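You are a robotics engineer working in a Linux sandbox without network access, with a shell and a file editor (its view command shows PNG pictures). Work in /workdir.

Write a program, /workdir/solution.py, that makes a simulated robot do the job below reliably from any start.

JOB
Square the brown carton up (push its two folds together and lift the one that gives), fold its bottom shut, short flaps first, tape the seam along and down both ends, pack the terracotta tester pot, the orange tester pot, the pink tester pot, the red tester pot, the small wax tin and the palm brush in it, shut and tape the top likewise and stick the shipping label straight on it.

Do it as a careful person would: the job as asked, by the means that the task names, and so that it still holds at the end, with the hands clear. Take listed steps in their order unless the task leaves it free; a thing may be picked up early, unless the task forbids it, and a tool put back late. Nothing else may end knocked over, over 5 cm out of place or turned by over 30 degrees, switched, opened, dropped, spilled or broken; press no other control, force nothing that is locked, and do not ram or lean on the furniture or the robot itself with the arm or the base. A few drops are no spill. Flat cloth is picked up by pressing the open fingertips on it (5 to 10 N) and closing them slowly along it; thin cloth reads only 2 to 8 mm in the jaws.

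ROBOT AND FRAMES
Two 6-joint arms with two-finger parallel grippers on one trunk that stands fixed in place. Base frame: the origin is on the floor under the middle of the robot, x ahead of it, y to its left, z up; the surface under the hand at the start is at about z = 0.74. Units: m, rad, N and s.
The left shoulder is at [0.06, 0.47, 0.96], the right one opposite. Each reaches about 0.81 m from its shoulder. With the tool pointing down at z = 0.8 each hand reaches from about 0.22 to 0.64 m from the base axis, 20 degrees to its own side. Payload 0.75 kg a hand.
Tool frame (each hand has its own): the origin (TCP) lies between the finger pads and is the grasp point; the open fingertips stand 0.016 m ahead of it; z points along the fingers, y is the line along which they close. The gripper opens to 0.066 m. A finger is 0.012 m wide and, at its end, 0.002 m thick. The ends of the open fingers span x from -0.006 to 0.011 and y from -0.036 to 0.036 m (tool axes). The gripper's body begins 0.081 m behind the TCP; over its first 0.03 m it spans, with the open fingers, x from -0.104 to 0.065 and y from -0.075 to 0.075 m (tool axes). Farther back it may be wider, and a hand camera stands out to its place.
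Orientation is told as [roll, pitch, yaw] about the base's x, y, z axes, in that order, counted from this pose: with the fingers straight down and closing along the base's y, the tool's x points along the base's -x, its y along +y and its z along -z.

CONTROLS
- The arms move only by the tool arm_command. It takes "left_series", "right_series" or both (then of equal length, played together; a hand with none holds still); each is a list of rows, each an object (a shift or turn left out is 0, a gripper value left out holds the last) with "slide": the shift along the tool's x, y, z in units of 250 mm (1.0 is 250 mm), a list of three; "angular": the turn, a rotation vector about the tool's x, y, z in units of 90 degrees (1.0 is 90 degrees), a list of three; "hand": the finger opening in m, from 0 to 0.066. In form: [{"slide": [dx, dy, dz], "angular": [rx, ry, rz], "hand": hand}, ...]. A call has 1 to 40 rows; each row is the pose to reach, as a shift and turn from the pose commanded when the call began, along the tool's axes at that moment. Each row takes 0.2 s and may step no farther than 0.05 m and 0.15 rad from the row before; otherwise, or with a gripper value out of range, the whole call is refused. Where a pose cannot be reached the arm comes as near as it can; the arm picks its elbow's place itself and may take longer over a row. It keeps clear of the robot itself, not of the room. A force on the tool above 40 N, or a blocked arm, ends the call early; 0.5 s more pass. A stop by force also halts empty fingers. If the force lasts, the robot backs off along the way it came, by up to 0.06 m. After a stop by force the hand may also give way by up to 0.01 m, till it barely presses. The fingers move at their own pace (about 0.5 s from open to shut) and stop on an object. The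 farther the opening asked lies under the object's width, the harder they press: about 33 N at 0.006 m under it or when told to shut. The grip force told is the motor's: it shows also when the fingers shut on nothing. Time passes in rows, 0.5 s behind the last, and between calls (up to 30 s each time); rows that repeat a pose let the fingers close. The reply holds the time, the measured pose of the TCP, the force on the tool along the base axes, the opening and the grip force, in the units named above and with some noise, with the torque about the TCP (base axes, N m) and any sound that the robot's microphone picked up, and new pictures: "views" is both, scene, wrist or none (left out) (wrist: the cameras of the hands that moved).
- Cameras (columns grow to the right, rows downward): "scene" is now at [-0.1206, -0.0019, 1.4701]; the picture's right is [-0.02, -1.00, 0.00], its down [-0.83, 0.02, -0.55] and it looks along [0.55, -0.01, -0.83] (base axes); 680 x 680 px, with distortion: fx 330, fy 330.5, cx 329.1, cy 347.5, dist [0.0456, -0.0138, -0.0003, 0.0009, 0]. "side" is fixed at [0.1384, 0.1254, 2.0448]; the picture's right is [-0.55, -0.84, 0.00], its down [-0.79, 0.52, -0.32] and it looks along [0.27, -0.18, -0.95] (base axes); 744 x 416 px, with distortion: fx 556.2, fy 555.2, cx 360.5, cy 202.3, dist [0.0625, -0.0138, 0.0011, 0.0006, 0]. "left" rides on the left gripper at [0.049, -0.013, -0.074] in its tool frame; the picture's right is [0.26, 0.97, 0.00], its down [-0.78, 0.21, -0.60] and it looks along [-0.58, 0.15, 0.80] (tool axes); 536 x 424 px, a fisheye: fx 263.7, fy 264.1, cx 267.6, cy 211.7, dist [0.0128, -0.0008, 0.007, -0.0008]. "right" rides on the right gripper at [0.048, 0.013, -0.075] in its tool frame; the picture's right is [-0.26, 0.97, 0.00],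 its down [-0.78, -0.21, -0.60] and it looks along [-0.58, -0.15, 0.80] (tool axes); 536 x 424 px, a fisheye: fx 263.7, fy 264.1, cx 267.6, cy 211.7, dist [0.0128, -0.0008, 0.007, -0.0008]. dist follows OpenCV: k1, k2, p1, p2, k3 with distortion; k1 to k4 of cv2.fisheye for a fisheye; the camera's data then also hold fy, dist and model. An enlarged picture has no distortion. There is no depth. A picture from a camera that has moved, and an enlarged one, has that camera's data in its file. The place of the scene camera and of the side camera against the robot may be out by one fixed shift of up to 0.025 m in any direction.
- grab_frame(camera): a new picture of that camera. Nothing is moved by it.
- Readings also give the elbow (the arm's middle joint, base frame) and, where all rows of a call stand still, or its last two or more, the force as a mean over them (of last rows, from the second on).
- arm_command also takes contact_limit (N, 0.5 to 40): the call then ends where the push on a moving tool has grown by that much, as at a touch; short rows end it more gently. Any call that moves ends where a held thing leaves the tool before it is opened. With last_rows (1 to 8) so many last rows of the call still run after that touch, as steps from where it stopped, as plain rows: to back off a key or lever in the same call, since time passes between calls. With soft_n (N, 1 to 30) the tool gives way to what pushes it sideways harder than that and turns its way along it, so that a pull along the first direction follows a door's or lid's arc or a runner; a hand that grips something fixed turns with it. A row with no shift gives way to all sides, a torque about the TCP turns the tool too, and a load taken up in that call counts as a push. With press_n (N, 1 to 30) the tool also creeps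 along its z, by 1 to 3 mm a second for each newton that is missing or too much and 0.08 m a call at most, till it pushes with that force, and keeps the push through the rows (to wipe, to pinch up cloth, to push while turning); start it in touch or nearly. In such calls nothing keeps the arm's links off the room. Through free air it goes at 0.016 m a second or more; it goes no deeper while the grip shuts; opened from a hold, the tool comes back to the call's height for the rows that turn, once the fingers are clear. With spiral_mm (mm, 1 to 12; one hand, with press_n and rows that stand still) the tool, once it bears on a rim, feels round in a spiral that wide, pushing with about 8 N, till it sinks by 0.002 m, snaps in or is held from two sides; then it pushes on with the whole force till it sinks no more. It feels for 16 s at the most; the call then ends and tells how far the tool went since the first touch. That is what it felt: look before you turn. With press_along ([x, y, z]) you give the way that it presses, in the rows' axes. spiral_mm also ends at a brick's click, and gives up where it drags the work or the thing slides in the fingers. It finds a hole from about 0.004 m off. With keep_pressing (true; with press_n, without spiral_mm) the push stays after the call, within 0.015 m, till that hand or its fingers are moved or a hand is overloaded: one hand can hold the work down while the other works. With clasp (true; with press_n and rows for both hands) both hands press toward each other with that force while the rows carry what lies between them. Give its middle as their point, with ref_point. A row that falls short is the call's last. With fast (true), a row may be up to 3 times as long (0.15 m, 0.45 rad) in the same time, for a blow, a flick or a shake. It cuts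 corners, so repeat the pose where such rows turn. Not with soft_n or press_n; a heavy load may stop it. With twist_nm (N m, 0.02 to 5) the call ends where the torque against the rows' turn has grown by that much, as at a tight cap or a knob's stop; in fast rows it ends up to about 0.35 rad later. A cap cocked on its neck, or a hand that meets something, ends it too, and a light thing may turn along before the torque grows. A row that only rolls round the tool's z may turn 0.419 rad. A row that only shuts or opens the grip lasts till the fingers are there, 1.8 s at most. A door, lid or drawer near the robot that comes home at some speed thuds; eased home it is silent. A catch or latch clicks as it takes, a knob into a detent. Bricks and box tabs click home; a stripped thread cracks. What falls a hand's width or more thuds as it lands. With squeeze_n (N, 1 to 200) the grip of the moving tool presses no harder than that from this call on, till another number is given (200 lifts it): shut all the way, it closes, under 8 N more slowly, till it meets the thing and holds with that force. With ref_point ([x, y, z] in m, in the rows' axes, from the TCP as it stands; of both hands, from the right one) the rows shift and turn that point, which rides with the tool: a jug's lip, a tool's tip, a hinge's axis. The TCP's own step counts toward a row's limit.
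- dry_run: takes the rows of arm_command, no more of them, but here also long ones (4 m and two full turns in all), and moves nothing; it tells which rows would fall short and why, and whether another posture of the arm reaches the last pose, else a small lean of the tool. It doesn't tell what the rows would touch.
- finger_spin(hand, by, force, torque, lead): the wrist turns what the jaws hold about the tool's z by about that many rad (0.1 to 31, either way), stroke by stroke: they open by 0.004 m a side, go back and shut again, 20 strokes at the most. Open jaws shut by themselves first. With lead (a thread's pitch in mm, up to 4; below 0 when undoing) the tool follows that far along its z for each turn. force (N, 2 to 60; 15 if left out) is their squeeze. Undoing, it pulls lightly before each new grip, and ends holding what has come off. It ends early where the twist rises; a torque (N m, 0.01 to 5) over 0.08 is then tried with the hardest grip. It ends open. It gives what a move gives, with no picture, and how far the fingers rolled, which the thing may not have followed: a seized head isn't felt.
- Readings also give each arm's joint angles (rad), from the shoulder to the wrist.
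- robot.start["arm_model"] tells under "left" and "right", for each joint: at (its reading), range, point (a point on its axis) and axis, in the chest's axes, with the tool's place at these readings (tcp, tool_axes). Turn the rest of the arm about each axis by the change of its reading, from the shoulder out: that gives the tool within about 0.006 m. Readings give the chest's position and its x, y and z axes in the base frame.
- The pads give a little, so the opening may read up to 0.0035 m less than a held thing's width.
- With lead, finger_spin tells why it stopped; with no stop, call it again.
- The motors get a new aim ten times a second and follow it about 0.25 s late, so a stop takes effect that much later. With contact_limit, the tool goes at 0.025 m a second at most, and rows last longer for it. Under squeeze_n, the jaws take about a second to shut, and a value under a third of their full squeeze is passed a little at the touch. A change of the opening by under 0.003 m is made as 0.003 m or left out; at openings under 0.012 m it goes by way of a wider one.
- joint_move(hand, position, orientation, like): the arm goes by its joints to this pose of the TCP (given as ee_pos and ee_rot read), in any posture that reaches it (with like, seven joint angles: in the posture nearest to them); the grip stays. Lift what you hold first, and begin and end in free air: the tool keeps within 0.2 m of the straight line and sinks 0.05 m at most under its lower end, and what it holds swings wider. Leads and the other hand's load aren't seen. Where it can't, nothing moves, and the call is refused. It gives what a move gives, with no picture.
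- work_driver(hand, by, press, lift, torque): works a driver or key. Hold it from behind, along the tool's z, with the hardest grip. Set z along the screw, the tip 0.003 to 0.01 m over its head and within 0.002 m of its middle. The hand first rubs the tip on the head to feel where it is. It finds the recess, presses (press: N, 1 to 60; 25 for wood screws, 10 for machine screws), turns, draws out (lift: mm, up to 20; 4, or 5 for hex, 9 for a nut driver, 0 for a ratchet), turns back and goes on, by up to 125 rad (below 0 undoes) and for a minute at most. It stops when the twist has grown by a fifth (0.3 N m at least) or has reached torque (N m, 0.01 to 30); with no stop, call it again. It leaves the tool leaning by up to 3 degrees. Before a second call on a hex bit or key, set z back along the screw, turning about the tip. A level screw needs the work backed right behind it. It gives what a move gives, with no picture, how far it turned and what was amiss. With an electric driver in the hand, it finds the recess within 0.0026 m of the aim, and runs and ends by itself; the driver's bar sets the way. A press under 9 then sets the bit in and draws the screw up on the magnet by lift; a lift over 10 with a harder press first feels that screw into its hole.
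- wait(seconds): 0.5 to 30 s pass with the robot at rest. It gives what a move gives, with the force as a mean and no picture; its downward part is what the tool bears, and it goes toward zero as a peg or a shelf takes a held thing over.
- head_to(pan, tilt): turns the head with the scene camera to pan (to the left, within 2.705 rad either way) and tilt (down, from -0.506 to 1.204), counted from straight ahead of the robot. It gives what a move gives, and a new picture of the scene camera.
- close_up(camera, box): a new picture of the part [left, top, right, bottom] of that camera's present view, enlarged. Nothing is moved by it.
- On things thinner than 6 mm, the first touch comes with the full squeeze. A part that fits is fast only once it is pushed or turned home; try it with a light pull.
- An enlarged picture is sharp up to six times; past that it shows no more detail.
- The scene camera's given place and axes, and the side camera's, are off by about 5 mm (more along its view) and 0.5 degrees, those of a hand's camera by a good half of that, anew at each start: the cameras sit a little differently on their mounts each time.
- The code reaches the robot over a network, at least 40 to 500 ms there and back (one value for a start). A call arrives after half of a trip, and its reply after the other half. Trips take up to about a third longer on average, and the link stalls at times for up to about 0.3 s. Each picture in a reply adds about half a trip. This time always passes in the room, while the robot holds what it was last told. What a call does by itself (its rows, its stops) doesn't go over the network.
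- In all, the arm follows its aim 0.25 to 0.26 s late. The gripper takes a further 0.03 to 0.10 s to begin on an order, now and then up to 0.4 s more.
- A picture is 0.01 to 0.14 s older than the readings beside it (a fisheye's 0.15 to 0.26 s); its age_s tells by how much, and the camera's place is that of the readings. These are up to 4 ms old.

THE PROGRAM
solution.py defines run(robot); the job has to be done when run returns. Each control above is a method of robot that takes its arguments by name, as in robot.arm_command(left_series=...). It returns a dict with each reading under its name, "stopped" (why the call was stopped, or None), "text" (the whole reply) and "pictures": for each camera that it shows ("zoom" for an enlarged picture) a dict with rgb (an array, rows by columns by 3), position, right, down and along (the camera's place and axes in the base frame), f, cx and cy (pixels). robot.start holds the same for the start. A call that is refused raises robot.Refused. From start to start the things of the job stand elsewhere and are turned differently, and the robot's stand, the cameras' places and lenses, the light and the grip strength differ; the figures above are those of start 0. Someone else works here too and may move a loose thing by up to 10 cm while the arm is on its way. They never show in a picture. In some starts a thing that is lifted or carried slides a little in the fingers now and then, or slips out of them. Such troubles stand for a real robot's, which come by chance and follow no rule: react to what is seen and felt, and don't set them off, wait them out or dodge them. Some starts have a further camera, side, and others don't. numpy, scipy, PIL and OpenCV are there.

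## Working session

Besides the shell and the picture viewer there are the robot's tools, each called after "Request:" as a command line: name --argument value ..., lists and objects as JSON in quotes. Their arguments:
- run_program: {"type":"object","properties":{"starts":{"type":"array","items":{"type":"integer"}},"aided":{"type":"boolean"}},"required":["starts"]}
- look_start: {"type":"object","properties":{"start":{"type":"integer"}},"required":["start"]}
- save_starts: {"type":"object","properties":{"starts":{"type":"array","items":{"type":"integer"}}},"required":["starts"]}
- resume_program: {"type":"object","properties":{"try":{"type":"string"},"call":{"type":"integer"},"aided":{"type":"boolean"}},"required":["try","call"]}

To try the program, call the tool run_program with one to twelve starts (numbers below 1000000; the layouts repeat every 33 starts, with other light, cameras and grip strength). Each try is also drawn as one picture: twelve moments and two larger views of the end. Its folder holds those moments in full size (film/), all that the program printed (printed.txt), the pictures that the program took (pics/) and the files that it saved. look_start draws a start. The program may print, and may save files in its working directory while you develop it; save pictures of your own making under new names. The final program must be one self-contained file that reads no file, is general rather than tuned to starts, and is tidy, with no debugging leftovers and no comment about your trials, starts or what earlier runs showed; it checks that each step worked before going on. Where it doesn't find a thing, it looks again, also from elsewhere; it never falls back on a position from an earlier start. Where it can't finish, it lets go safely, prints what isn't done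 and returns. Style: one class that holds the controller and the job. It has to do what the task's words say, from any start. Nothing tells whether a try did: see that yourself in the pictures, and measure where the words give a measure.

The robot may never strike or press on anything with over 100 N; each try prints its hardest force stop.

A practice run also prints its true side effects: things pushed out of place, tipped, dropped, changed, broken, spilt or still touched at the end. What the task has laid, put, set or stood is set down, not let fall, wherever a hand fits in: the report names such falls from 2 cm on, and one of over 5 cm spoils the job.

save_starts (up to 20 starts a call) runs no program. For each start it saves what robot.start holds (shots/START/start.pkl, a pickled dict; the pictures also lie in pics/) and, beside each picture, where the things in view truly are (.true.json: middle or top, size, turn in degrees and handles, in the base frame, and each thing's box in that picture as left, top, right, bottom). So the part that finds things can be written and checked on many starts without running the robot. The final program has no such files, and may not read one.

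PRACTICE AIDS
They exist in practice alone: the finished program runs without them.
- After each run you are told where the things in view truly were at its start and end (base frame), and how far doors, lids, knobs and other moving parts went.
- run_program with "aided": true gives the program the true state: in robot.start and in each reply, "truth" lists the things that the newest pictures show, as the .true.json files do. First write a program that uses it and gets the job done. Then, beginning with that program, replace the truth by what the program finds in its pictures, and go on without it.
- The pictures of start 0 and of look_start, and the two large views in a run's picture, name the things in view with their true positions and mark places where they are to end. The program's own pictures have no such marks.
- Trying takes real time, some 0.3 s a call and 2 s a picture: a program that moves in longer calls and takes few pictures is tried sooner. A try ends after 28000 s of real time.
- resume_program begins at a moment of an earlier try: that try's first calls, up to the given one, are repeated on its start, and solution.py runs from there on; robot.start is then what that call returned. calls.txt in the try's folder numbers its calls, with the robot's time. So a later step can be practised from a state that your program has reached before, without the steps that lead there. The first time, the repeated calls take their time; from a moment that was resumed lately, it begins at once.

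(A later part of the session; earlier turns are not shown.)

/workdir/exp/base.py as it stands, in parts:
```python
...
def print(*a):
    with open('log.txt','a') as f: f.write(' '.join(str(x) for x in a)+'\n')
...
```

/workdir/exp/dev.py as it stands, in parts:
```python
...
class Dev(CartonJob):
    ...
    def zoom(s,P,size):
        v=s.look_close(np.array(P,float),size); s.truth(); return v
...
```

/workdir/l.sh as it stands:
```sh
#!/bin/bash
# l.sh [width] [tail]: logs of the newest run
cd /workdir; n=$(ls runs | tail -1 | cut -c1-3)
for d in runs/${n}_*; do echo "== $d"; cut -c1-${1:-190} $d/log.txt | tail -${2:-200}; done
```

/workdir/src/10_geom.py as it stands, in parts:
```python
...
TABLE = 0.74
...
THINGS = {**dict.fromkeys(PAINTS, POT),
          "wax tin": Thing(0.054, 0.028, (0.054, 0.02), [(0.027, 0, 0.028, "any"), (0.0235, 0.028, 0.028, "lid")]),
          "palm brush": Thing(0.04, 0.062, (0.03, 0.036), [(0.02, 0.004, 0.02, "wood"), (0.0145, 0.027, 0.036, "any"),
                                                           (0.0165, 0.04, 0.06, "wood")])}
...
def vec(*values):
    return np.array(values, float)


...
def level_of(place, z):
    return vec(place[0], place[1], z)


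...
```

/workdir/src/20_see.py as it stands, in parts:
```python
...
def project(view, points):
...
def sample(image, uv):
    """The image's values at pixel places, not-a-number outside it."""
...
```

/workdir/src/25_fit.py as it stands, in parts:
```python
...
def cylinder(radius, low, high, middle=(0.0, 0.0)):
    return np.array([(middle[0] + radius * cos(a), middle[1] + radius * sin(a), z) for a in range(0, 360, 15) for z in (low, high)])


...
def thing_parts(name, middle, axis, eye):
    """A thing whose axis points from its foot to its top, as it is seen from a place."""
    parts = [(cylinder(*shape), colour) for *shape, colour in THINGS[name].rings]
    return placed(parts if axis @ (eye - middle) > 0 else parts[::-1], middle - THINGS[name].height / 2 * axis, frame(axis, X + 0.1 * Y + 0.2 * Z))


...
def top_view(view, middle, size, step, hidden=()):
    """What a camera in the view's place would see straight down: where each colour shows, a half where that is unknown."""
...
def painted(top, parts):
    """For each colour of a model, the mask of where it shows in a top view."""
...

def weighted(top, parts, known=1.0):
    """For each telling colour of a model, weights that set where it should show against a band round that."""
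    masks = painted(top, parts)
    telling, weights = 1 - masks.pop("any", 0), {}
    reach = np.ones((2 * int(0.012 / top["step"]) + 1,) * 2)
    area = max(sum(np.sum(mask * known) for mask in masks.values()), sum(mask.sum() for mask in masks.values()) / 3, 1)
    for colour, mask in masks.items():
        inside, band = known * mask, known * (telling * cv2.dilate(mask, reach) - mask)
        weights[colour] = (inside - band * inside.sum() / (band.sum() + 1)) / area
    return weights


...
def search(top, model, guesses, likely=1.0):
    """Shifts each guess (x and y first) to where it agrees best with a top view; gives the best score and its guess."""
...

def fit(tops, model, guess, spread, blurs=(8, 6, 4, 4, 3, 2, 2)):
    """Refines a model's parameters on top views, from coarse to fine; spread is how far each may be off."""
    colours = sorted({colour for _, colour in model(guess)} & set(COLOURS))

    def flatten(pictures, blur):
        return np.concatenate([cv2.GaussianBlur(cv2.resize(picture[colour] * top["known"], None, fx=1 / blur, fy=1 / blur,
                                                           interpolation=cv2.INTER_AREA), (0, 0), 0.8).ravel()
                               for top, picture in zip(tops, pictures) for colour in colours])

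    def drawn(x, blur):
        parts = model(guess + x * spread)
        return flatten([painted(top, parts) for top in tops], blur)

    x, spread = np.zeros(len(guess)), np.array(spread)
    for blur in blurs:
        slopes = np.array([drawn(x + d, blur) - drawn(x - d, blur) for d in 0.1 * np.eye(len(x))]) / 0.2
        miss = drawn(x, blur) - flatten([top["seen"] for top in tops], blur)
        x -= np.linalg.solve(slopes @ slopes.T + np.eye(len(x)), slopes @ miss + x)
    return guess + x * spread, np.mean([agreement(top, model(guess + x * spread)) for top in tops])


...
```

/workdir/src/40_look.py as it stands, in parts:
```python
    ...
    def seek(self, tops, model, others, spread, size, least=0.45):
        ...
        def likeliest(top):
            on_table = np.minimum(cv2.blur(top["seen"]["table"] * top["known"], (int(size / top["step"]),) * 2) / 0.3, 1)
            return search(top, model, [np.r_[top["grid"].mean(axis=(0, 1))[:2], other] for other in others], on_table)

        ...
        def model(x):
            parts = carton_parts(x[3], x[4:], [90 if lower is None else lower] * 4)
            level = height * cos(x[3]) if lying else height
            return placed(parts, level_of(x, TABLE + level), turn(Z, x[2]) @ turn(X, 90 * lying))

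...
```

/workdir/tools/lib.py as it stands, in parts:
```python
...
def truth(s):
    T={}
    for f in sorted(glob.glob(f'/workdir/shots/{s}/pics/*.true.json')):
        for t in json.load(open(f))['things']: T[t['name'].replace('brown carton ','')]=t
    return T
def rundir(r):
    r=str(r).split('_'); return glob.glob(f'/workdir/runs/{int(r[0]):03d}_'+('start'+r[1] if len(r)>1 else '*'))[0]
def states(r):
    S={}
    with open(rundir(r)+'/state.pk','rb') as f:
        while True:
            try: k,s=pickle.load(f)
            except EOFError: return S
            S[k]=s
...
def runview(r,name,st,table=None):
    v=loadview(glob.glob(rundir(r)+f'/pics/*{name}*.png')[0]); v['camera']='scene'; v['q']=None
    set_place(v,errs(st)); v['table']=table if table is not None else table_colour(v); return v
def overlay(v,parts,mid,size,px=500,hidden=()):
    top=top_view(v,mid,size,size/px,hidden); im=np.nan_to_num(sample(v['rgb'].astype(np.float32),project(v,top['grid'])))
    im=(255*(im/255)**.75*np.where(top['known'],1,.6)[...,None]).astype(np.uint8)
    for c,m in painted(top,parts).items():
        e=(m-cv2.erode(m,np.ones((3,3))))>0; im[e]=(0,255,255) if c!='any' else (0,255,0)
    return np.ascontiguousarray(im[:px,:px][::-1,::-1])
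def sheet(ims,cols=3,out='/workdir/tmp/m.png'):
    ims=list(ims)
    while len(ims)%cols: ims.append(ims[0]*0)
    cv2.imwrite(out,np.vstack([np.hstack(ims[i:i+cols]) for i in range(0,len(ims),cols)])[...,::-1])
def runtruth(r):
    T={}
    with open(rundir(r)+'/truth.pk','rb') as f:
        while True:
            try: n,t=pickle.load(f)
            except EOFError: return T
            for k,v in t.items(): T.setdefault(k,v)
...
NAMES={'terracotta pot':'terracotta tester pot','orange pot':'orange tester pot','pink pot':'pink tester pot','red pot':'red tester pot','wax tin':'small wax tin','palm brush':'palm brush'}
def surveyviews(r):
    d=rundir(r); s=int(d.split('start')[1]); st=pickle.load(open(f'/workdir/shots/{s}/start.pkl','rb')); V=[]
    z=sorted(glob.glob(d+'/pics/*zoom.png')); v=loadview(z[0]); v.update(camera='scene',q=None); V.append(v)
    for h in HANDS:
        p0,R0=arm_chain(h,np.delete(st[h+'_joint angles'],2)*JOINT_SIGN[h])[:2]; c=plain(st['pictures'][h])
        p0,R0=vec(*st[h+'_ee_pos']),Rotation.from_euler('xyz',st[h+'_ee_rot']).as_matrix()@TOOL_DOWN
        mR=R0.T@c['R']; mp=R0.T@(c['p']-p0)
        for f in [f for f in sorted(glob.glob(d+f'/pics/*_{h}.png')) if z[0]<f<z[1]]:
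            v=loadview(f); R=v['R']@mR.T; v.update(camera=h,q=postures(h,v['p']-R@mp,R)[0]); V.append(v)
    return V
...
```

Request:
resume_program --try "079_start8" --call 153 --aided true

```text
start 8: the program ran to its end; ended at 353 s after 30 calls; force stops 0; side effects: none; picture: runs/083_start8/film.png
truly, at the start (base frame, m): brown carton middle [0.423, -0.178, 0.742], turned -87.0 degrees; terracotta tester pot middle [0.357, -0.014, 0.766], turned -96.0 degrees; brown carton inside top [0.379, -0.18, 0.823], turned -87.0 degrees; orange tester pot middle [0.559, 0.05, 0.766], turned -17.0 degrees; pink tester pot middle [0.353, 0.068, 0.766], turned 140.0 degrees; red tester pot middle [0.44, -0.002, 0.766], turned -51.0 degrees; small wax tin middle [0.604, -0.041, 0.754], turned 137.0 degrees; palm brush middle [0.394, 0.152, 0.771], turned -111.0 degrees; shipping label middle [0.662, 0.103, 0.815], turned -77.0 degrees; brown carton left bottom flap middle [0.334, -0.153, 0.748], turned to 0.0 degrees (shut 90.0, open 0.0); brown carton front bottom flap middle [0.332, -0.183, 0.742], turned to 0.0 degrees (shut 90.0, open 0.0); brown carton left wall middle [0.421, -0.148, 0.748], turned to 2.0 degrees (shut 90.0, open 0.0); brown carton back bottom flap middle [0.342, -0.343, 0.751], turned to 0.0 degrees (shut 90.0, open 0.0); brown carton left top flap middle [0.509, -0.143, 0.748], turned to 0.0 degrees (shut 90.0, open 0.0); brown carton back wall middle [0.433, -0.337, 0.751], turned to 178.0 degrees (shut 90.0, open 0.0); brown carton front top flap middle [0.514, -0.172, 0.742], turned to 0.0 degrees (shut 90.0, open 0.0)
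truly, at the end (base frame, m): brown carton middle [0.416, -0.155, 0.742], turned -74.0 degrees; terracotta tester pot middle [0.516, 0.144, 0.766], turned -73.0 degrees; brown carton inside top [0.373, -0.167, 0.823], turned -74.0 degrees; orange tester pot middle [0.559, 0.05, 0.766], turned -17.0 degrees; pink tester pot middle [0.511, -0.614, 0.766], turned 61.0 degrees; red tester pot middle [0.615, -0.137, 0.766], turned -70.0 degrees; small wax tin middle [0.604, -0.041, 0.754], turned 137.0 degrees; palm brush middle [0.394, 0.152, 0.771], turned -111.0 degrees; shipping label middle [0.662, 0.103, 0.815], turned -77.0 degrees; brown carton right bottom flap middle [0.36, -0.282, 0.823], turned to 0.0 degrees (shut 90.0, open 0.0); red tape gun middle [0.484, -0.511, 0.769], turned 11.0 degrees; brown carton right wall middle [0.445, -0.259, 0.824], turned to 93.0 degrees (shut 90.0, open 0.0); brown carton back bottom flap middle [0.325, -0.172, 0.905], turned to 0.0 degrees (shut 90.0, open 0.0); spindle middle [0.415, -0.815, 0.808], turned -90.0 degrees; brown carton back wall middle [0.413, -0.147, 0.905], turned to 87.0 degrees (shut 90.0, open 0.0); brown carton right top flap middle [0.529, -0.236, 0.823], turned to 0.0 degrees (shut 90.0, open 0.0)
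truly, parts that move: brown carton left bottom flap turns from 90 (shut) to 0 (open) degrees: 0 at the start, 0 to 0 on the way, 0 at the end; brown carton front bottom flap turns from 90 (shut) to 0 (open) degrees: 0 at the start, 0 to 0.1 on the way, 0.1 at the end; brown carton left wall turns from 90 (shut) to 0 (open) degrees: 2 at the start, 2 to 100.1 on the way, 93 at the end; brown carton back bottom flap turns from 90 (shut) to 0 (open) degrees: 0 at the start, 0 to 0 on the way, 0 at the end; brown carton left top flap turns from 90 (shut) to 0 (open) degrees: 0 at the start, 0 to 0 on the way, 0 at the end; brown carton back wall turns from 90 (shut) to 0 (open) degrees: 178 at the start, 45 to 178 on the way, 87 at the end; brown carton front top flap turns from 90 (shut) to 0 (open) degrees: 0 at the start, 0 to 0.1 on the way, 0.1 at the end; brown carton back top flap turns from 90 (shut) to 0 (open) degrees: 0 at the start, 0 to 0 on the way, 0 at the end
```

```bash
cd /workdir; ./l.sh 170 24
```

```text
== runs/083_start8
#162 t=290 l tip=[0.353 0.068 0.741] d=[0 1 0] dR=[0 0 0] F=[-4  8  3] o=40.0 g=0
#162 t=290 r tip=[ 0.448 -0.291  0.755] d=[-2  0 -1] dR=[0 0 0] F=[ 6  0 -4] o=30.0 g=0
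  @163 brown carton [0.385, -0.047, 0.742] y-75.0 t0 | Bb=0 Bt=0 Bw=178 Lb=0 Lt=0 Lw=2 Rb=-0
#164 t=292 l tip=[0.353 0.068 0.741] d=[-2  9  0] dR=[1 1 0] F=[-14  21  15] o=39.5 g=0
#164 t=292 r tip=[ 0.455 -0.288  0.755] d=[ 16 -38  -1] dR=[-1  0 -4] F=[ -2 -18   2] o=31.6 g=6
  @165 brown carton [0.387, -0.047, 0.742] y-74.0 t0 | Bb=0 Bt=0 Bw=178 Lb=0 Lt=0 Lw=2 Rb=-0
#166 t=296 r tip=[ 0.44  -0.249  0.862] d=[ 4 -9 -1] dR=[-1  0  0] F=[ 1 -3 -3] o=30.2 g=2
  @167 brown carton [0.387, -0.049, 0.743] y-75.0 t0 | Bb=0 Bt=0 Bw=136 Lb=0 Lt=0 Lw=44 Rb=-0
#168 t=300 l tip=[ 0.385 -0.036  0.745] d=[ 3  5 -5] dR=[1 0 1] F=[-3  7  5] o=40.0 g=0
#168 t=300 r tip=[ 0.436 -0.226  0.91 ] d=[ 4 -1  6] dR=[ 0 -1  0] F=[-1 -3  2] o=30.0 g=0
  @169 brown carton [0.417, -0.151, 0.746] y-75.0 t2 | Bw=83 Lb=0 Lt=0 Lw=97 Rb=-0 Rt=-0 Rw=97
#170 t=302 r tip=[ 0.435 -0.221  0.907] d=[ 6 -7  4] dR=[ 0  0 -1] F=[ -6 -10  12] o=29.1 g=0
  @171 brown carton [0.418, -0.151, 0.746] y-75.0 t2 | Bb=0 Bt=0 Bw=81 Lb=0 Lt=0 Lw=99 Rw=99
#172 t=306 l tip=[0.343 0.113 0.938] d=[ 2  1 -2] dR=[0 0 0] F=[ 0  0 -5] o=40.0 g=0
  @173 brown carton [0.417, -0.152, 0.742] y-74.0 t0 | Bb=0 Bt=0 Bw=80 Ft=0 Lw=100 Rb=-0 Rw=100
#174 t=308 r tip=[ 0.407 -0.135  0.86 ] d=[ 0  1 -3] dR=[0 0 0] F=[-6 -6  2] o=30.0 g=1
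  @175 brown carton [0.416, -0.156, 0.742] y-74.0 t0 | Bb=0 Bt=0 Bw=45 Ft=0 Rb=-0 Rt=-0 Rw=135
#177 t=343 r tip=[ 0.427 -0.215  0.962] d=[-1 -1 -2] dR=[0 0 0] F=[-1  0 -5] o=29.7 g=0
  @178 brown carton [0.416, -0.155, 0.742] y-74.0 t0 | Bb=0 Bt=0 Bw=87 Lw=93 Rb=0 Rt=0 Rw=93
#179 t=348 l tip=[0.294 0.422 0.984] d=[-1  2  0] dR=[0 0 0] F=[ 4 -1  1] o=66.1 g=0
#181 t=352 r tip=[ 0.277 -0.524  0.983] d=[ 1 -4 -1] dR=[0 0 0] F=[6 0 2] o=65.8 g=0
  #183 box [ 0.411 -0.148  0.823] -74.5 q 0.90 skew -4.8 [ 1  5 -3 -4] err -3 -3 -27 -0.2 n3
  @183 brown carton [0.416, -0.155, 0.742] y-74.0 t0 | red tape gun [0.484, -0.511, 0.769] y11.0 t0 | Bb=0 Bw=87 Rb=0 Rt=0 Rw=93
end #183 t=353 real=70
```

```bash
cd /workdir; cat tools/det.py; echo; cat tools/det2.py; ls runs | tail -14 | tr '\n' ' '; ls shots | tr '\n' ' '
```

```text
exec(open('/workdir/tools/lib.py').read())
def runtruth(r):
    T={}
    with open(rundir(r)+'/truth.pk','rb') as f:
        while True:
            try: n,t=pickle.load(f)
            except EOFError: return T
            for k,v in t.items(): T.setdefault(k,v)
NAMES={'terracotta pot':'terracotta tester pot','orange pot':'orange tester pot','pink pot':'pink tester pot','red pot':'red tester pot','wax tin':'small wax tin','palm brush':'palm brush'}
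if __name__=='__main__':
  ims=[]
  for r,k in (('78_1',5),('78_4',5),('78_8',5),('78_12',5)):
    S=states(r); st=pickle.loads(S[max(S)]); f=sorted(glob.glob(rundir(r)+'/pics/*zoom*.png'))[k]
    v=runview(r,os.path.basename(f)[:8],st,st['tables']['scene']); T=runtruth(r); out=[]
    top=top_view(v,vec(.5,.08,LABEL_LEVEL),.7,.002)
    sc,g=search(top,feeder_parts,[vec(.5,.08,y) for y in range(-80,91,10)])
    x,q=fit([top_view(v,level_of(g,LABEL_LEVEL),.26,.0008)],feeder_parts,g,(.01,.01,6)); t=T['shipping label']
    print(r,'label %.2f %.2f'%(sc,q),np.round((x[:2]-t['centre'][:2])*1000),round(wrap(x[2]-t['yaw'],90),1))
    ims.append(overlay(v,feeder_parts(x),level_of(x,LABEL_LEVEL),.26,300))
    top=top_view(v,vec(.5,.08,TABLE+.04),.7,.002)
    for n in ('red pot','wax tin','palm brush'):
        m=lambda x:thing_parts(n,level_of(x,TABLE+THINGS[n].height/2),Z,v['p']); tp={**top,'seen':{c:a.copy() for c,a in top['seen'].items()}}; L=[]
        for i in range(5 if n=='red pot' else 2):
            sc,g=search(tp,m,[vec(.5,.08)]); x,q=fit([top_view(v,level_of(g,TABLE+.04),.14,.0005)],m,g,(.01,.01))
            e=min(np.linalg.norm(x-T[NAMES[k]]['centre'][:2]) for k in (PAINTS if n in PAINTS else [n])); L.append('%.2f/%.2f/%d'%(sc,q,e*1000))
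            for a in tp['seen'].values(): a[sum(painted(tp,m(g)).values())>0]=0
        print('   ',n,*L)
    tin=vec(*T['small wax tin']['centre']); ims.append(overlay(v,thing_parts('wax tin',tin,Z,v['p']),tin,.14,300))
  sheet(ims,4)

exec(open('/workdir/tools/lib.py').read())
class Off(CartonJob):
    def __init__(s,v): s.v=v; s.packed=[]; s.lens=v; s.offsets={h:np.zeros(6) for h in HANDS}; s.mounts={c:np.zeros(6) for c in HANDS+('scene',)}
    def look_close(s,p,size): return s.v
    def arms(s): return s.hid
import sys
for s in range(int(sys.argv[1]),23,2):
    st=pickle.load(open(f'/workdir/shots/{s}/start.pkl','rb')); v=plain(st['pictures']['scene']); v.update(camera='scene',q=None); v['table']=table_colour(v); T=truth(s)
    b=Off(v); b.hid=[p for h in HANDS for p in arm_parts(h,np.delete(st[h+'_joint angles'],2)*JOINT_SIGN[h],.066)]; out=[]
    try: b.find_label(); out.append('label %d'%(1000*np.linalg.norm(b.label[:2]-T['shipping label']['centre'][:2])))
    except Exception as e: out.append(str(e))
    try: b.find_things()
    except RuntimeError as e: out.append(str(e))
    out+=['%s %d'%(n[:3],1000*np.linalg.norm(p[:2]-T[NAMES[n]]['centre'][:2])) for n,p in b.things.items() if NAMES[n] in T]
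    b.hid=[]; mid=vec(.5,-.2,.75); sc,pl=search(top_view(v,mid,1.2,.005),flat_parts,[vec(.5,-.2,y) for y in range(-180,0,5)])
    out.append('flat %.2f %.2f'%(sc,fit([top_view(v,level_of(pl,.75),.52,.0013)],flat_parts,pl,(.02,.02,8))[1]))
    print(s,*out,flush=True)
076_start22 077_start22 078_start1 078_start12 078_start4 078_start8 079_start1 079_start2 079_start4 079_start8 080_start4 081_start8 082_start8 083_start8 0 1 10 11 12 13 14 15 16 17 18 19 2 20 21 22 3 4 5 6 7 8 9 
```

```bash
cd /workdir; cat > tools/det3.py <<'P'
exec(open('/workdir/tools/lib.py').read())
def tableviews(r):
    S=states(r); st=pickle.loads(S[max(S)]); out=[]
    for f in sorted(glob.glob(rundir(r)+'/pics/*zoom.png')):
        v=runview(r,os.path.basename(f)[:8],st,st['tables']['scene'])
        c=v['p']+v['R'][:,2]*(v['p'][2]-.78)/-v['R'][2,2]; size=v['rgb'].shape[1]/v['f']*np.linalg.norm(c-v['p'])
        out.append((v,c,size))
    return out
if __name__=='__main__':
  ims=[]
  for r in ('79_1','79_2','79_4','79_8','78_12'):
    V=tableviews(r); T=runtruth(r); print(r,[(np.round(c[:2],2).tolist(),round(s,2)) for v,c,s in V][2:9])
    big=[v for v,c,s in V if s>.65 and c[1]>-.1][-1],[v for v,c,s in V if s>.65 and c[1]<-.35][-1]
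    for n in ('wax tin','palm brush'):
        C=[]
        for v,mid in zip(big,(vec(.5,.08,.78),vec(.5,-.5,.78))):
            tp=top_view(v,mid,.7,.002); m=lambda x:thing_parts(n,level_of(x,TABLE+THINGS[n].height/2),Z,v['p'])
            on=np.minimum(cv2.blur(tp['seen']['table']*tp['known'],(70,70))/.3,1)
            for i in range(3):
                sc,g=search(tp,m,[mid[:2]],on); x,q=fit([top_view(v,level_of(g,.78),.14,.0005)],m,g,(.01,.01))
                C.append((sc,q,x,v,m(x)))
                for a in tp['seen'].values(): a[sum(painted(tp,m(g)).values())>0]=0
        for sc,q,x,v,parts in sorted(C,key=lambda c:-c[0])[:4]:
            im=overlay(v,[],level_of(x,.77),.14,190); ok=np.linalg.norm(x-T[NAMES[n]]['centre'][:2])<.015
            cv2.putText(im,'%.2f %.2f %s'%(sc,q,'OK'*int(ok)),(3,16),0,.55,(255,255,0),2); ims.append(im)
  sheet(ims,8)
P
python3 tools/det3.py | cut -c1-200
```

```text
79_1 [([0.42, -0.12], np.float64(0.76)), ([0.42, -0.12], np.float64(0.71)), ([0.42, -0.12], np.float64(0.43)), ([0.42, -0.12], np.float64(0.79)), ([0.42, -0.12], np.float64(0.74)), ([0.42, -0.12], np.Traceback (most recent call last):
  File "/workdir/tools/det3.py", line 13, in <module>
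    big=[v for v,c,s in V if s>.65 and c[1]>-.1][-1],[v for v,c,s in V if s>.65 and c[1]<-.35][-1]
        ~~~~~~~~~~~~~~~~~~~~~~~~~~~~~~~~~~~~~~~~^^^^
IndexError: list index out of range
```

View /workdir/tmp/m.png

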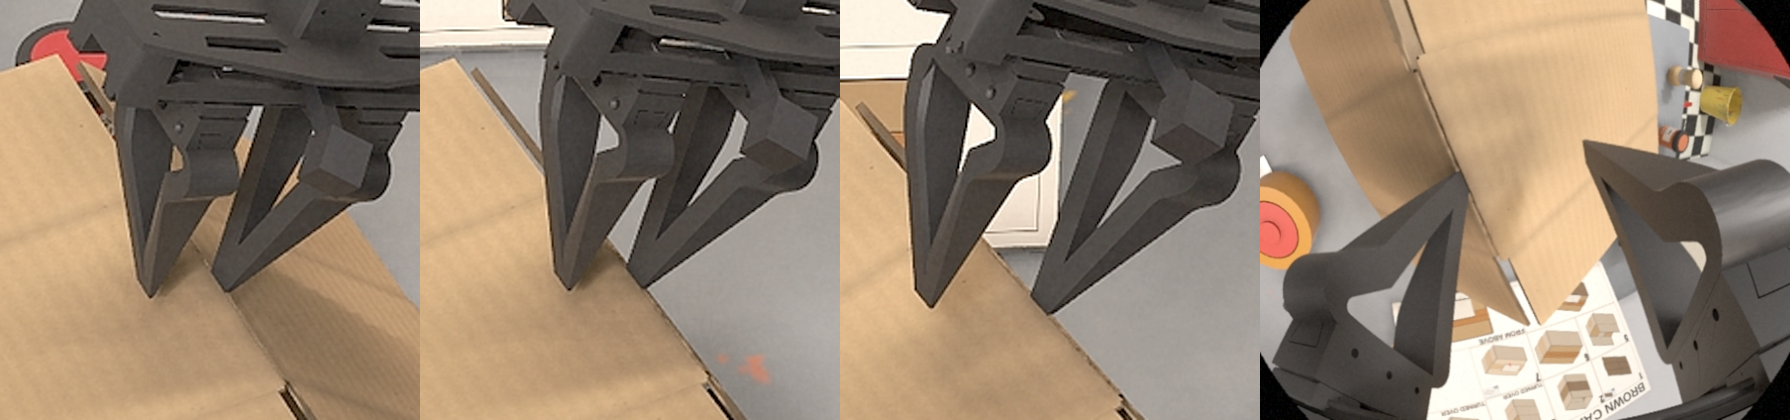

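```bash
cd /workdir; python3 - <<'P'
s=open('tools/det3.py').read()
s=s.replace("c=v['p']+v['R'][:,2]*(v['p'][2]-.78)/-v['R'][2,2]; size=v['rgb'].shape[1]/v['f']*np.linalg.norm(c-v['p'])","h,w=v['rgb'].shape[:2]; d=v['R']@vec((w/2-v['cx'])/v['f'],(h/2-v['cy'])/v['f'],1); t=(v['p'][2]-.78)/-d[2]; c=v['p']+t*d; size=w/v['f']*t")
s=s.replace("print(r,[(np.round(c[:2],2).tolist(),round(s,2)) for v,c,s in V][2:9])","")
s=s.replace("s>.65 and c[1]>-.1","s>.7 and c[1]>-.02").replace("s>.65 and c[1]<-.35","s>.7 and c[1]<-.4")
open('tools/det3.py','w').write(s)
P
python3 tools/det3.py | cut -c1-200
```

```text
(no output)
```

View /workdir/tmp/m.png

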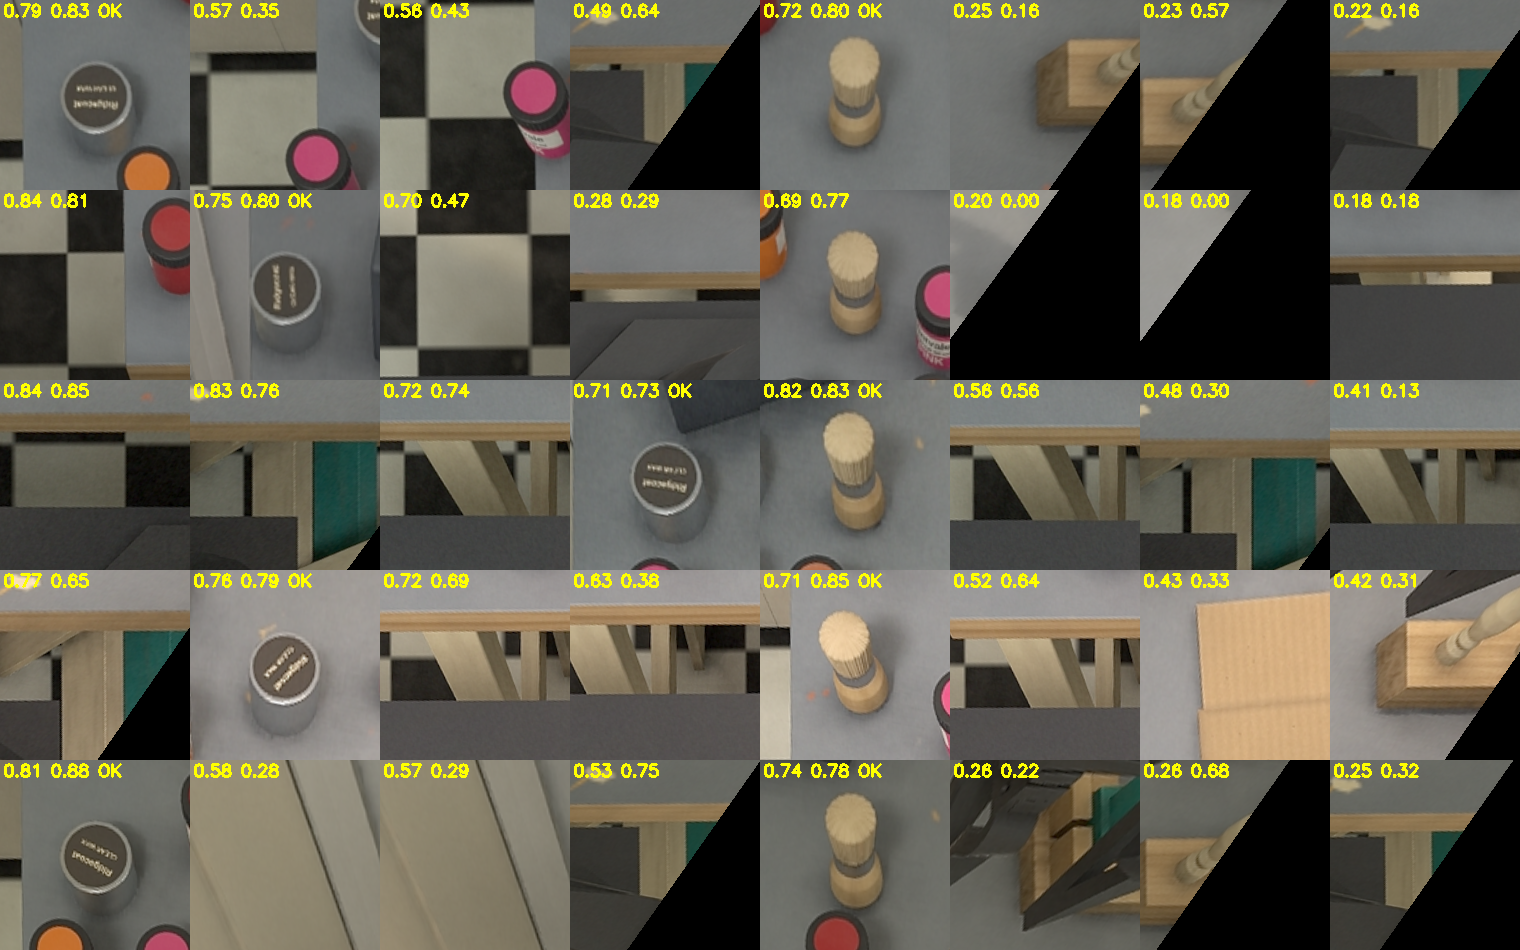

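```bash
cd /workdir; python3 - <<'P'
s=open('tools/det3.py').read()
s=s.replace("x,q=fit([top_view(v,level_of(g,.78),.14,.0005)],m,g,(.01,.01))","cl=top_view(v,level_of(g,.78),.14,.0005); x,q=fit([cl],m,g,(.01,.01)); radius,_,level,colour=THINGS[n].rings[-1]; inner,outer=(sample(cl['seen'][colour],project(cl,level_of(x,TABLE)+cylinder(k*radius,level,level))) for k in (.8,1.2)); rd=np.mean(inner*(1-outer))")
s=s.replace("C.append((sc,q,x,v,m(x)))","C.append((sc,q,x,v,rd))")
s=s.replace("        for sc,q,x,v,parts in sorted","        print(r,n,*['%.2f/%.2f/%.2f%s'%(sc,q,rd,'*'*int(np.linalg.norm(x-T[NAMES[n]]['centre'][:2])<.015)) for sc,q,x,v,rd in sorted(C,key=lambda c:-c[0])[:5]])\n        for sc,q,x,v,parts in sorted").replace("('wax tin','palm brush')","('wax tin','palm brush','red pot')")
open('tools/det3.py','w').write(s)
P
python3 tools/det3.py | cut -c1-200; python3 - <<'P'
exec(open('/workdir/tools/lib.py').read())
P=np.array([truth(s)[n]['centre'][:2] for s in range(23) for n in NAMES.values() if n in truth(s)]); print(P.min(0),P.max(0),np.percentile(P,[5,50,95],axis=0))
P
```

```text
79_1 wax tin 0.79/0.83/0.92* 0.57/0.35/0.41 0.56/0.43/0.50 0.49/0.64/0.35 0.26/0.55/0.31
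79_1 palm brush 0.72/0.80/0.70* 0.25/0.16/0.26 0.23/0.57/0.25 0.22/0.16/0.33 0.18/0.00/0.25
79_1 red pot 0.73/0.72/0.77* 0.66/0.82/1.00 0.64/0.77/0.98 0.37/0.29/0.16 0.32/0.30/0.16
79_2 wax tin 0.84/0.81/0.49 0.75/0.80/1.00* 0.70/0.47/0.11 0.28/0.29/0.21 0.23/0.28/0.16
79_2 palm brush 0.69/0.77/0.67 0.20/0.00/0.25 0.18/0.00/0.25 0.18/0.18/0.29 0.18/0.25/0.43
79_2 red pot 0.71/0.83/1.00* 0.70/0.75/0.94 0.69/0.84/1.00 0.29/0.20/0.14 0.26/0.28/0.37
79_4 wax tin 0.84/0.85/0.69 0.83/0.76/0.57 0.72/0.74/0.48 0.71/0.73/0.82* 0.66/0.69/0.69
79_4 palm brush 0.82/0.83/0.67* 0.56/0.56/0.10 0.48/0.30/0.12 0.41/0.13/0.21 0.37/0.18/0.30
79_4 red pot 0.73/0.80/1.00 0.72/0.77/1.00 0.69/0.80/1.00 0.36/0.24/0.17 0.35/0.34/0.30
79_8 wax tin 0.77/0.65/0.50 0.76/0.79/0.78* 0.72/0.69/0.52 0.63/0.38/0.34 0.51/0.47/0.30
79_8 palm brush 0.71/0.85/0.67* 0.52/0.64/0.27 0.43/0.33/0.13 0.42/0.31/0.08 0.41/0.22/0.15
79_8 red pot 0.78/0.81/1.00 0.71/0.76/0.96 0.71/0.82/1.00 0.34/0.33/0.33 0.32/0.27/0.21
78_12 wax tin 0.81/0.88/0.82* 0.58/0.28/0.13 0.57/0.29/0.14 0.53/0.75/0.58 0.26/0.56/0.36
78_12 palm brush 0.74/0.78/0.71* 0.26/0.22/0.13 0.26/0.68/0.25 0.25/0.32/0.18 0.17/0.14/0.27
78_12 red pot 0.71/0.83/1.00* 0.67/0.82/1.00 0.66/0.81/1.00 0.29/0.25/0.14 0.27/0.28/0.29
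[ 0.268 -0.188] [0.656 0.328] [[ 0.292 -0.046]
 [ 0.406  0.094]
 [ 0.573  0.24 ]]
```

```bash
cd /workdir; python3 - <<'P'
s=open('src/25_fit.py').read()
a=s.index('def weighted('); b=s.index('def fit(')
s=s[:a]+'''def widened(top, mask):
    return cv2.dilate(mask, np.ones((2 * int(0.012 / top["step"]) + 1,) * 2))


def weighted(top, parts, known=1.0):
    """For each telling colour of a model, weights that set where it should show against a band round that."""
    masks = painted(top, parts)
    telling, weights = 1 - masks.pop("any", 0), {}
    area = max(sum(np.sum(mask * known) for mask in masks.values()), sum(mask.sum() for mask in masks.values()) / 3, 1)
    for colour, mask in masks.items():
        inside, band = known * mask, known * (telling * widened(top, mask) - mask)
        weights[colour] = (inside - band * inside.sum() / (band.sum() + 1)) / area
    return weights


def agreement(top, parts):
    """How well the visible part of a model agrees with a top view: 1 at best, 0 where nothing stands out."""
    return sum(np.sum(top["seen"][colour] * weight) for colour, weight in weighted(top, parts, top["known"]).items())


def search(top, model, guesses, on_table=False):
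    """Shifts each guess (x and y first) to where it agrees best with a top view; gives the best score and its guess."""
    def spread(colour, weight):
        return cv2.filter2D(top["seen"][colour], -1, weight, anchor=anchor[::-1].tolist(), borderType=cv2.BORDER_REPLICATE)

    found = []
    for guess in guesses:
        anchor = np.round((guess[:2] - top["grid"][0, 0, :2]) / top["step"]).astype(int)
        score = sum(spread(*entry) for entry in weighted(top, model(guess)).items())
        if on_table:
            shape = sum(painted(top, model(guess)).values())
            band = widened(top, shape) - shape
            score *= np.minimum(spread("table", band / band.sum()) / 0.6, 1)
        found.append((score.max(), np.r_[top["grid"].reshape(-1, 3)[score.argmax(), :2], guess[2:]]))
    return max(found, key=lambda entry: entry[0])


'''+s[b:]
open('src/25_fit.py','w').write(s)
s=open('src/40_look.py').read()
s=s.replace('''            on_table = np.minimum(cv2.blur(top["seen"]["table"] * top["known"], (int(size / top["step"]),) * 2) / 0.3, 1)
''','').replace("for other in others], on_table)","for other in others], True)")
open('src/40_look.py','w').write(s)
P
sed -i 's/search(tp,m,\[mid\[:2\]\],on)/search(tp,m,[mid[:2]],True)/' tools/det3.py; python3 tools/det3.py | cut -c1-200
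```

```text
79_1 wax tin 0.79/0.83/0.92* 0.54/0.35/0.41 0.36/0.38/0.41 0.25/0.54/0.42 0.21/0.46/0.40
79_1 palm brush 0.72/0.80/0.70* 0.25/0.16/0.26 0.21/0.58/0.25 0.17/0.00/0.25 0.16/0.00/0.25
79_1 red pot 0.73/0.72/0.77* 0.66/0.82/1.00 0.64/0.77/0.98 0.31/0.31/0.12 0.23/0.30/0.17
79_2 wax tin 0.75/0.80/1.00* 0.62/0.81/0.49 0.59/0.46/0.17 0.22/0.43/0.42 0.21/0.29/0.13
79_2 palm brush 0.69/0.77/0.67 0.20/0.00/0.25 0.18/0.00/0.25 0.17/0.20/0.00 0.15/0.12/0.00
79_2 red pot 0.71/0.83/1.00* 0.70/0.75/0.94 0.69/0.84/1.00 0.26/0.28/0.37 0.21/0.21/0.17
79_4 wax tin 0.71/0.73/0.82* 0.43/0.43/0.46 0.39/0.29/0.11 0.34/0.73/0.62 0.27/0.53/0.21
79_4 palm brush 0.82/0.83/0.67* 0.33/0.55/0.12 0.31/0.30/0.08 0.31/0.38/0.23 0.30/0.26/0.29
79_4 red pot 0.73/0.80/1.00 0.72/0.77/1.00 0.69/0.80/1.00 0.35/0.34/0.30 0.23/0.24/0.17
79_8 wax tin 0.76/0.79/0.78* 0.48/0.31/0.34 0.35/0.28/0.12 0.30/0.66/0.57 0.25/0.43/0.33
79_8 palm brush 0.71/0.85/0.67* 0.36/0.31/0.12 0.32/0.36/0.25 0.29/0.65/0.22 0.29/0.38/0.21
79_8 red pot 0.78/0.81/1.00 0.71/0.76/0.96 0.71/0.82/1.00 0.34/0.33/0.33 0.22/0.25/0.13
78_12 wax tin 0.81/0.88/0.82* 0.37/0.39/0.58 0.32/0.25/0.25 0.22/0.19/0.07 0.22/0.43/0.35
78_12 palm brush 0.74/0.78/0.71* 0.24/0.69/0.25 0.22/0.47/0.15 0.18/0.33/0.15 0.14/0.15/0.22
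78_12 red pot 0.71/0.83/1.00* 0.67/0.82/1.00 0.66/0.81/1.00 0.27/0.28/0.29 0.20/0.20/0.12
```

```bash
cd /workdir; cat exp/e53.py exp/e54.py | cut -c1-220; grep -n "def pack" -A28 tmp/src_v1/*.py | cut -d- -f3- | cut -c1-200 | head -50
```

```text
def lab(b):
    t=b.T.get('shipping label'); log('   label',t and {k:t[k] for k in('centre','yaw','tilt','foot_top_z','size')})
def script(b):
    b.quiet=False; E=vec(.583,.225,.815); d=heading(0)
    def at(x,z,tilt=78,o=None,roll=90): return tipped(E+x*d+z*Z,leaning(bearing(d),tilt,roll),o)
    path=b.best_of('left',[[at(-.06,.06,roll=r),at(-.025,.002,roll=r),at(.014,0,roll=r)] for r in (90,-90)])
    r=90 if np.allclose(path[0][1],at(0,0)[1]) else -90; log(r)
    b.approach({'left':path[:2]},.024); b.make_up('left'); b.look('left')
    b.follow({'left':path[2:]},speed=.04); b.make_up('left'); b.zoom(E,.2)
    b.grip('left',0.0); b.zoom(E,.2); lab(b)
    for x,z in((.014,.015),(.02,.04),(.02,.07),(-.02,.11)):
        b.follow({'left':[at(x,z,roll=r)]},speed=.04); b.zoom(E+vec(.03,0,.04),.25); lab(b)
    b.look('left')
def lab(b):
    t=b.T.get('shipping label')
    log('   label',t and (np.round(np.array([b.axis,np.cross(Z,b.axis),Z])@(t['centre']-b.rim)*1000),t['yaw'],t['tilt'],t['foot_top_z']))
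def script(b):
    b.quiet=False; c=-.04; W=(b.on_box(0,c,.02),.28)
    def left(x,z,tilt=72,o=None): return tipped(b.on_box(x,c,z),leaning(bearing(b.axis),tilt,90),o)
    def right(x,z,push=None,cc=c): return tipped(b.on_box(x,cc,z),leaning(bearing(b.axis)+180,10),.04,push)
    b.swing({'left':[left(-.035,.09,78),left(-.04,.01)]}); b.make_up('left'); b.zoom(*W); lab(b)
    for w in (left(-.033,.045,78),left(-.04,.025,76),left(-.043,.008)):
        b.follow({'left':[w]},speed=.04); b.zoom(*W); lab(b)
    b.approach({'right':[right(.02,.06),right(.02,.01)]},.04)
    b.follow({'right':[right(.02,.003,-6*Z)]},speed=.03); b.zoom(*W); lab(b)
    b.follow({'left':[left(-.043,.012,o=.01)]},rest=2); b.zoom(*W); lab(b)
    b.follow({'left':[left(-.075,.014)]},speed=.03); b.zoom(*W); lab(b)
    b.follow({'left':[left(-.13,.05)]},speed=.08); b.follow({'right':[right(.02,.06,0)]}); b.zoom(*W); lab(b)
    b.park(); b.zoom(*W); lab(b)
tmp/src_v1/65_pack.py:61:    def pack(self):
        self.fixtures["box"] = block(self.rim, self.rim[2] + FLAP, CARD, (LENGTH / 2, WIDTH / 2), self.axis)
        rise, places = HEIGHT + FLAP + 0.02, list(PLACES)
        while self.things:
            name = min(self.things, key=lambda name: np.linalg.norm(self.things[name] - SHOULDER["right"]) + (name == "wax tin" and len(places) > 4))
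            if not self.grasps("right", name, self.things[name], [PACKING_TILT], rise):
                self.park("right")
                self.shift_thing(name, [vec(0.34, 0.06, TABLE)])
            self.pick("right", name, self.grasps("right", name, self.things[name], [PACKING_TILT], rise)[0], rise)
            along, across, toward = places.pop(0)
            foot = self.on_box(along, across, TABLE - self.rim[2] + (0.018 if name == "wax tin" else FLOOR))
            self.put("right", name, foot, leaning(bearing(self.axis) + toward, PACKING_TILT), rise)
            del self.things[name]
```

```bash
cd /workdir; ls runs/077_start22/pics | tail -5; python3 - <<'P'
exec(open('/workdir/tools/lib.py').read())
T=truth(8); print([k for k in T]); print(T['shipping label'])
import glob
f=sorted(glob.glob('runs/077_start22/pics/*zoom.png'))[-1]; a=cv2.resize(cv2.imread(f),(420,420))
exec(open('tools/det3.py').read().split("if __name__")[0])
V=tableviews('79_8'); v=[v for v,c,s in V if s>.55 and abs(c[1]+.2)<.15][0]
b=overlay(v,[],vec(.8,-.2,.76),.5,620)[...,::-1]
cv2.imwrite('tmp/m.png',np.hstack([np.pad(a,((0,200),(0,0),(0,0))),b]))
P
```

```text
398_zoom.png
401_zoom.json
401_zoom.png
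406_zoom.json
406_zoom.png
['brown carton', 'terracotta tester pot', 'inside', 'orange tester pot', 'pink tester pot', 'red tester pot', 'small wax tin', 'palm brush', 'shipping label', 'left bottom flap', 'front bottom flap', 'left wall', 'back bottom flap', 'left top flap', 'back wall', 'front top flap']
{'name': 'shipping label', 'centre': [0.662, 0.103, 0.815], 'size': [0.076, 0.114, 0.0], 'yaw': -77.0, 'tilt': 0, 'foot_top_z': [0.814, 0.816], 'box': [312, 336, 387, 414]}
```

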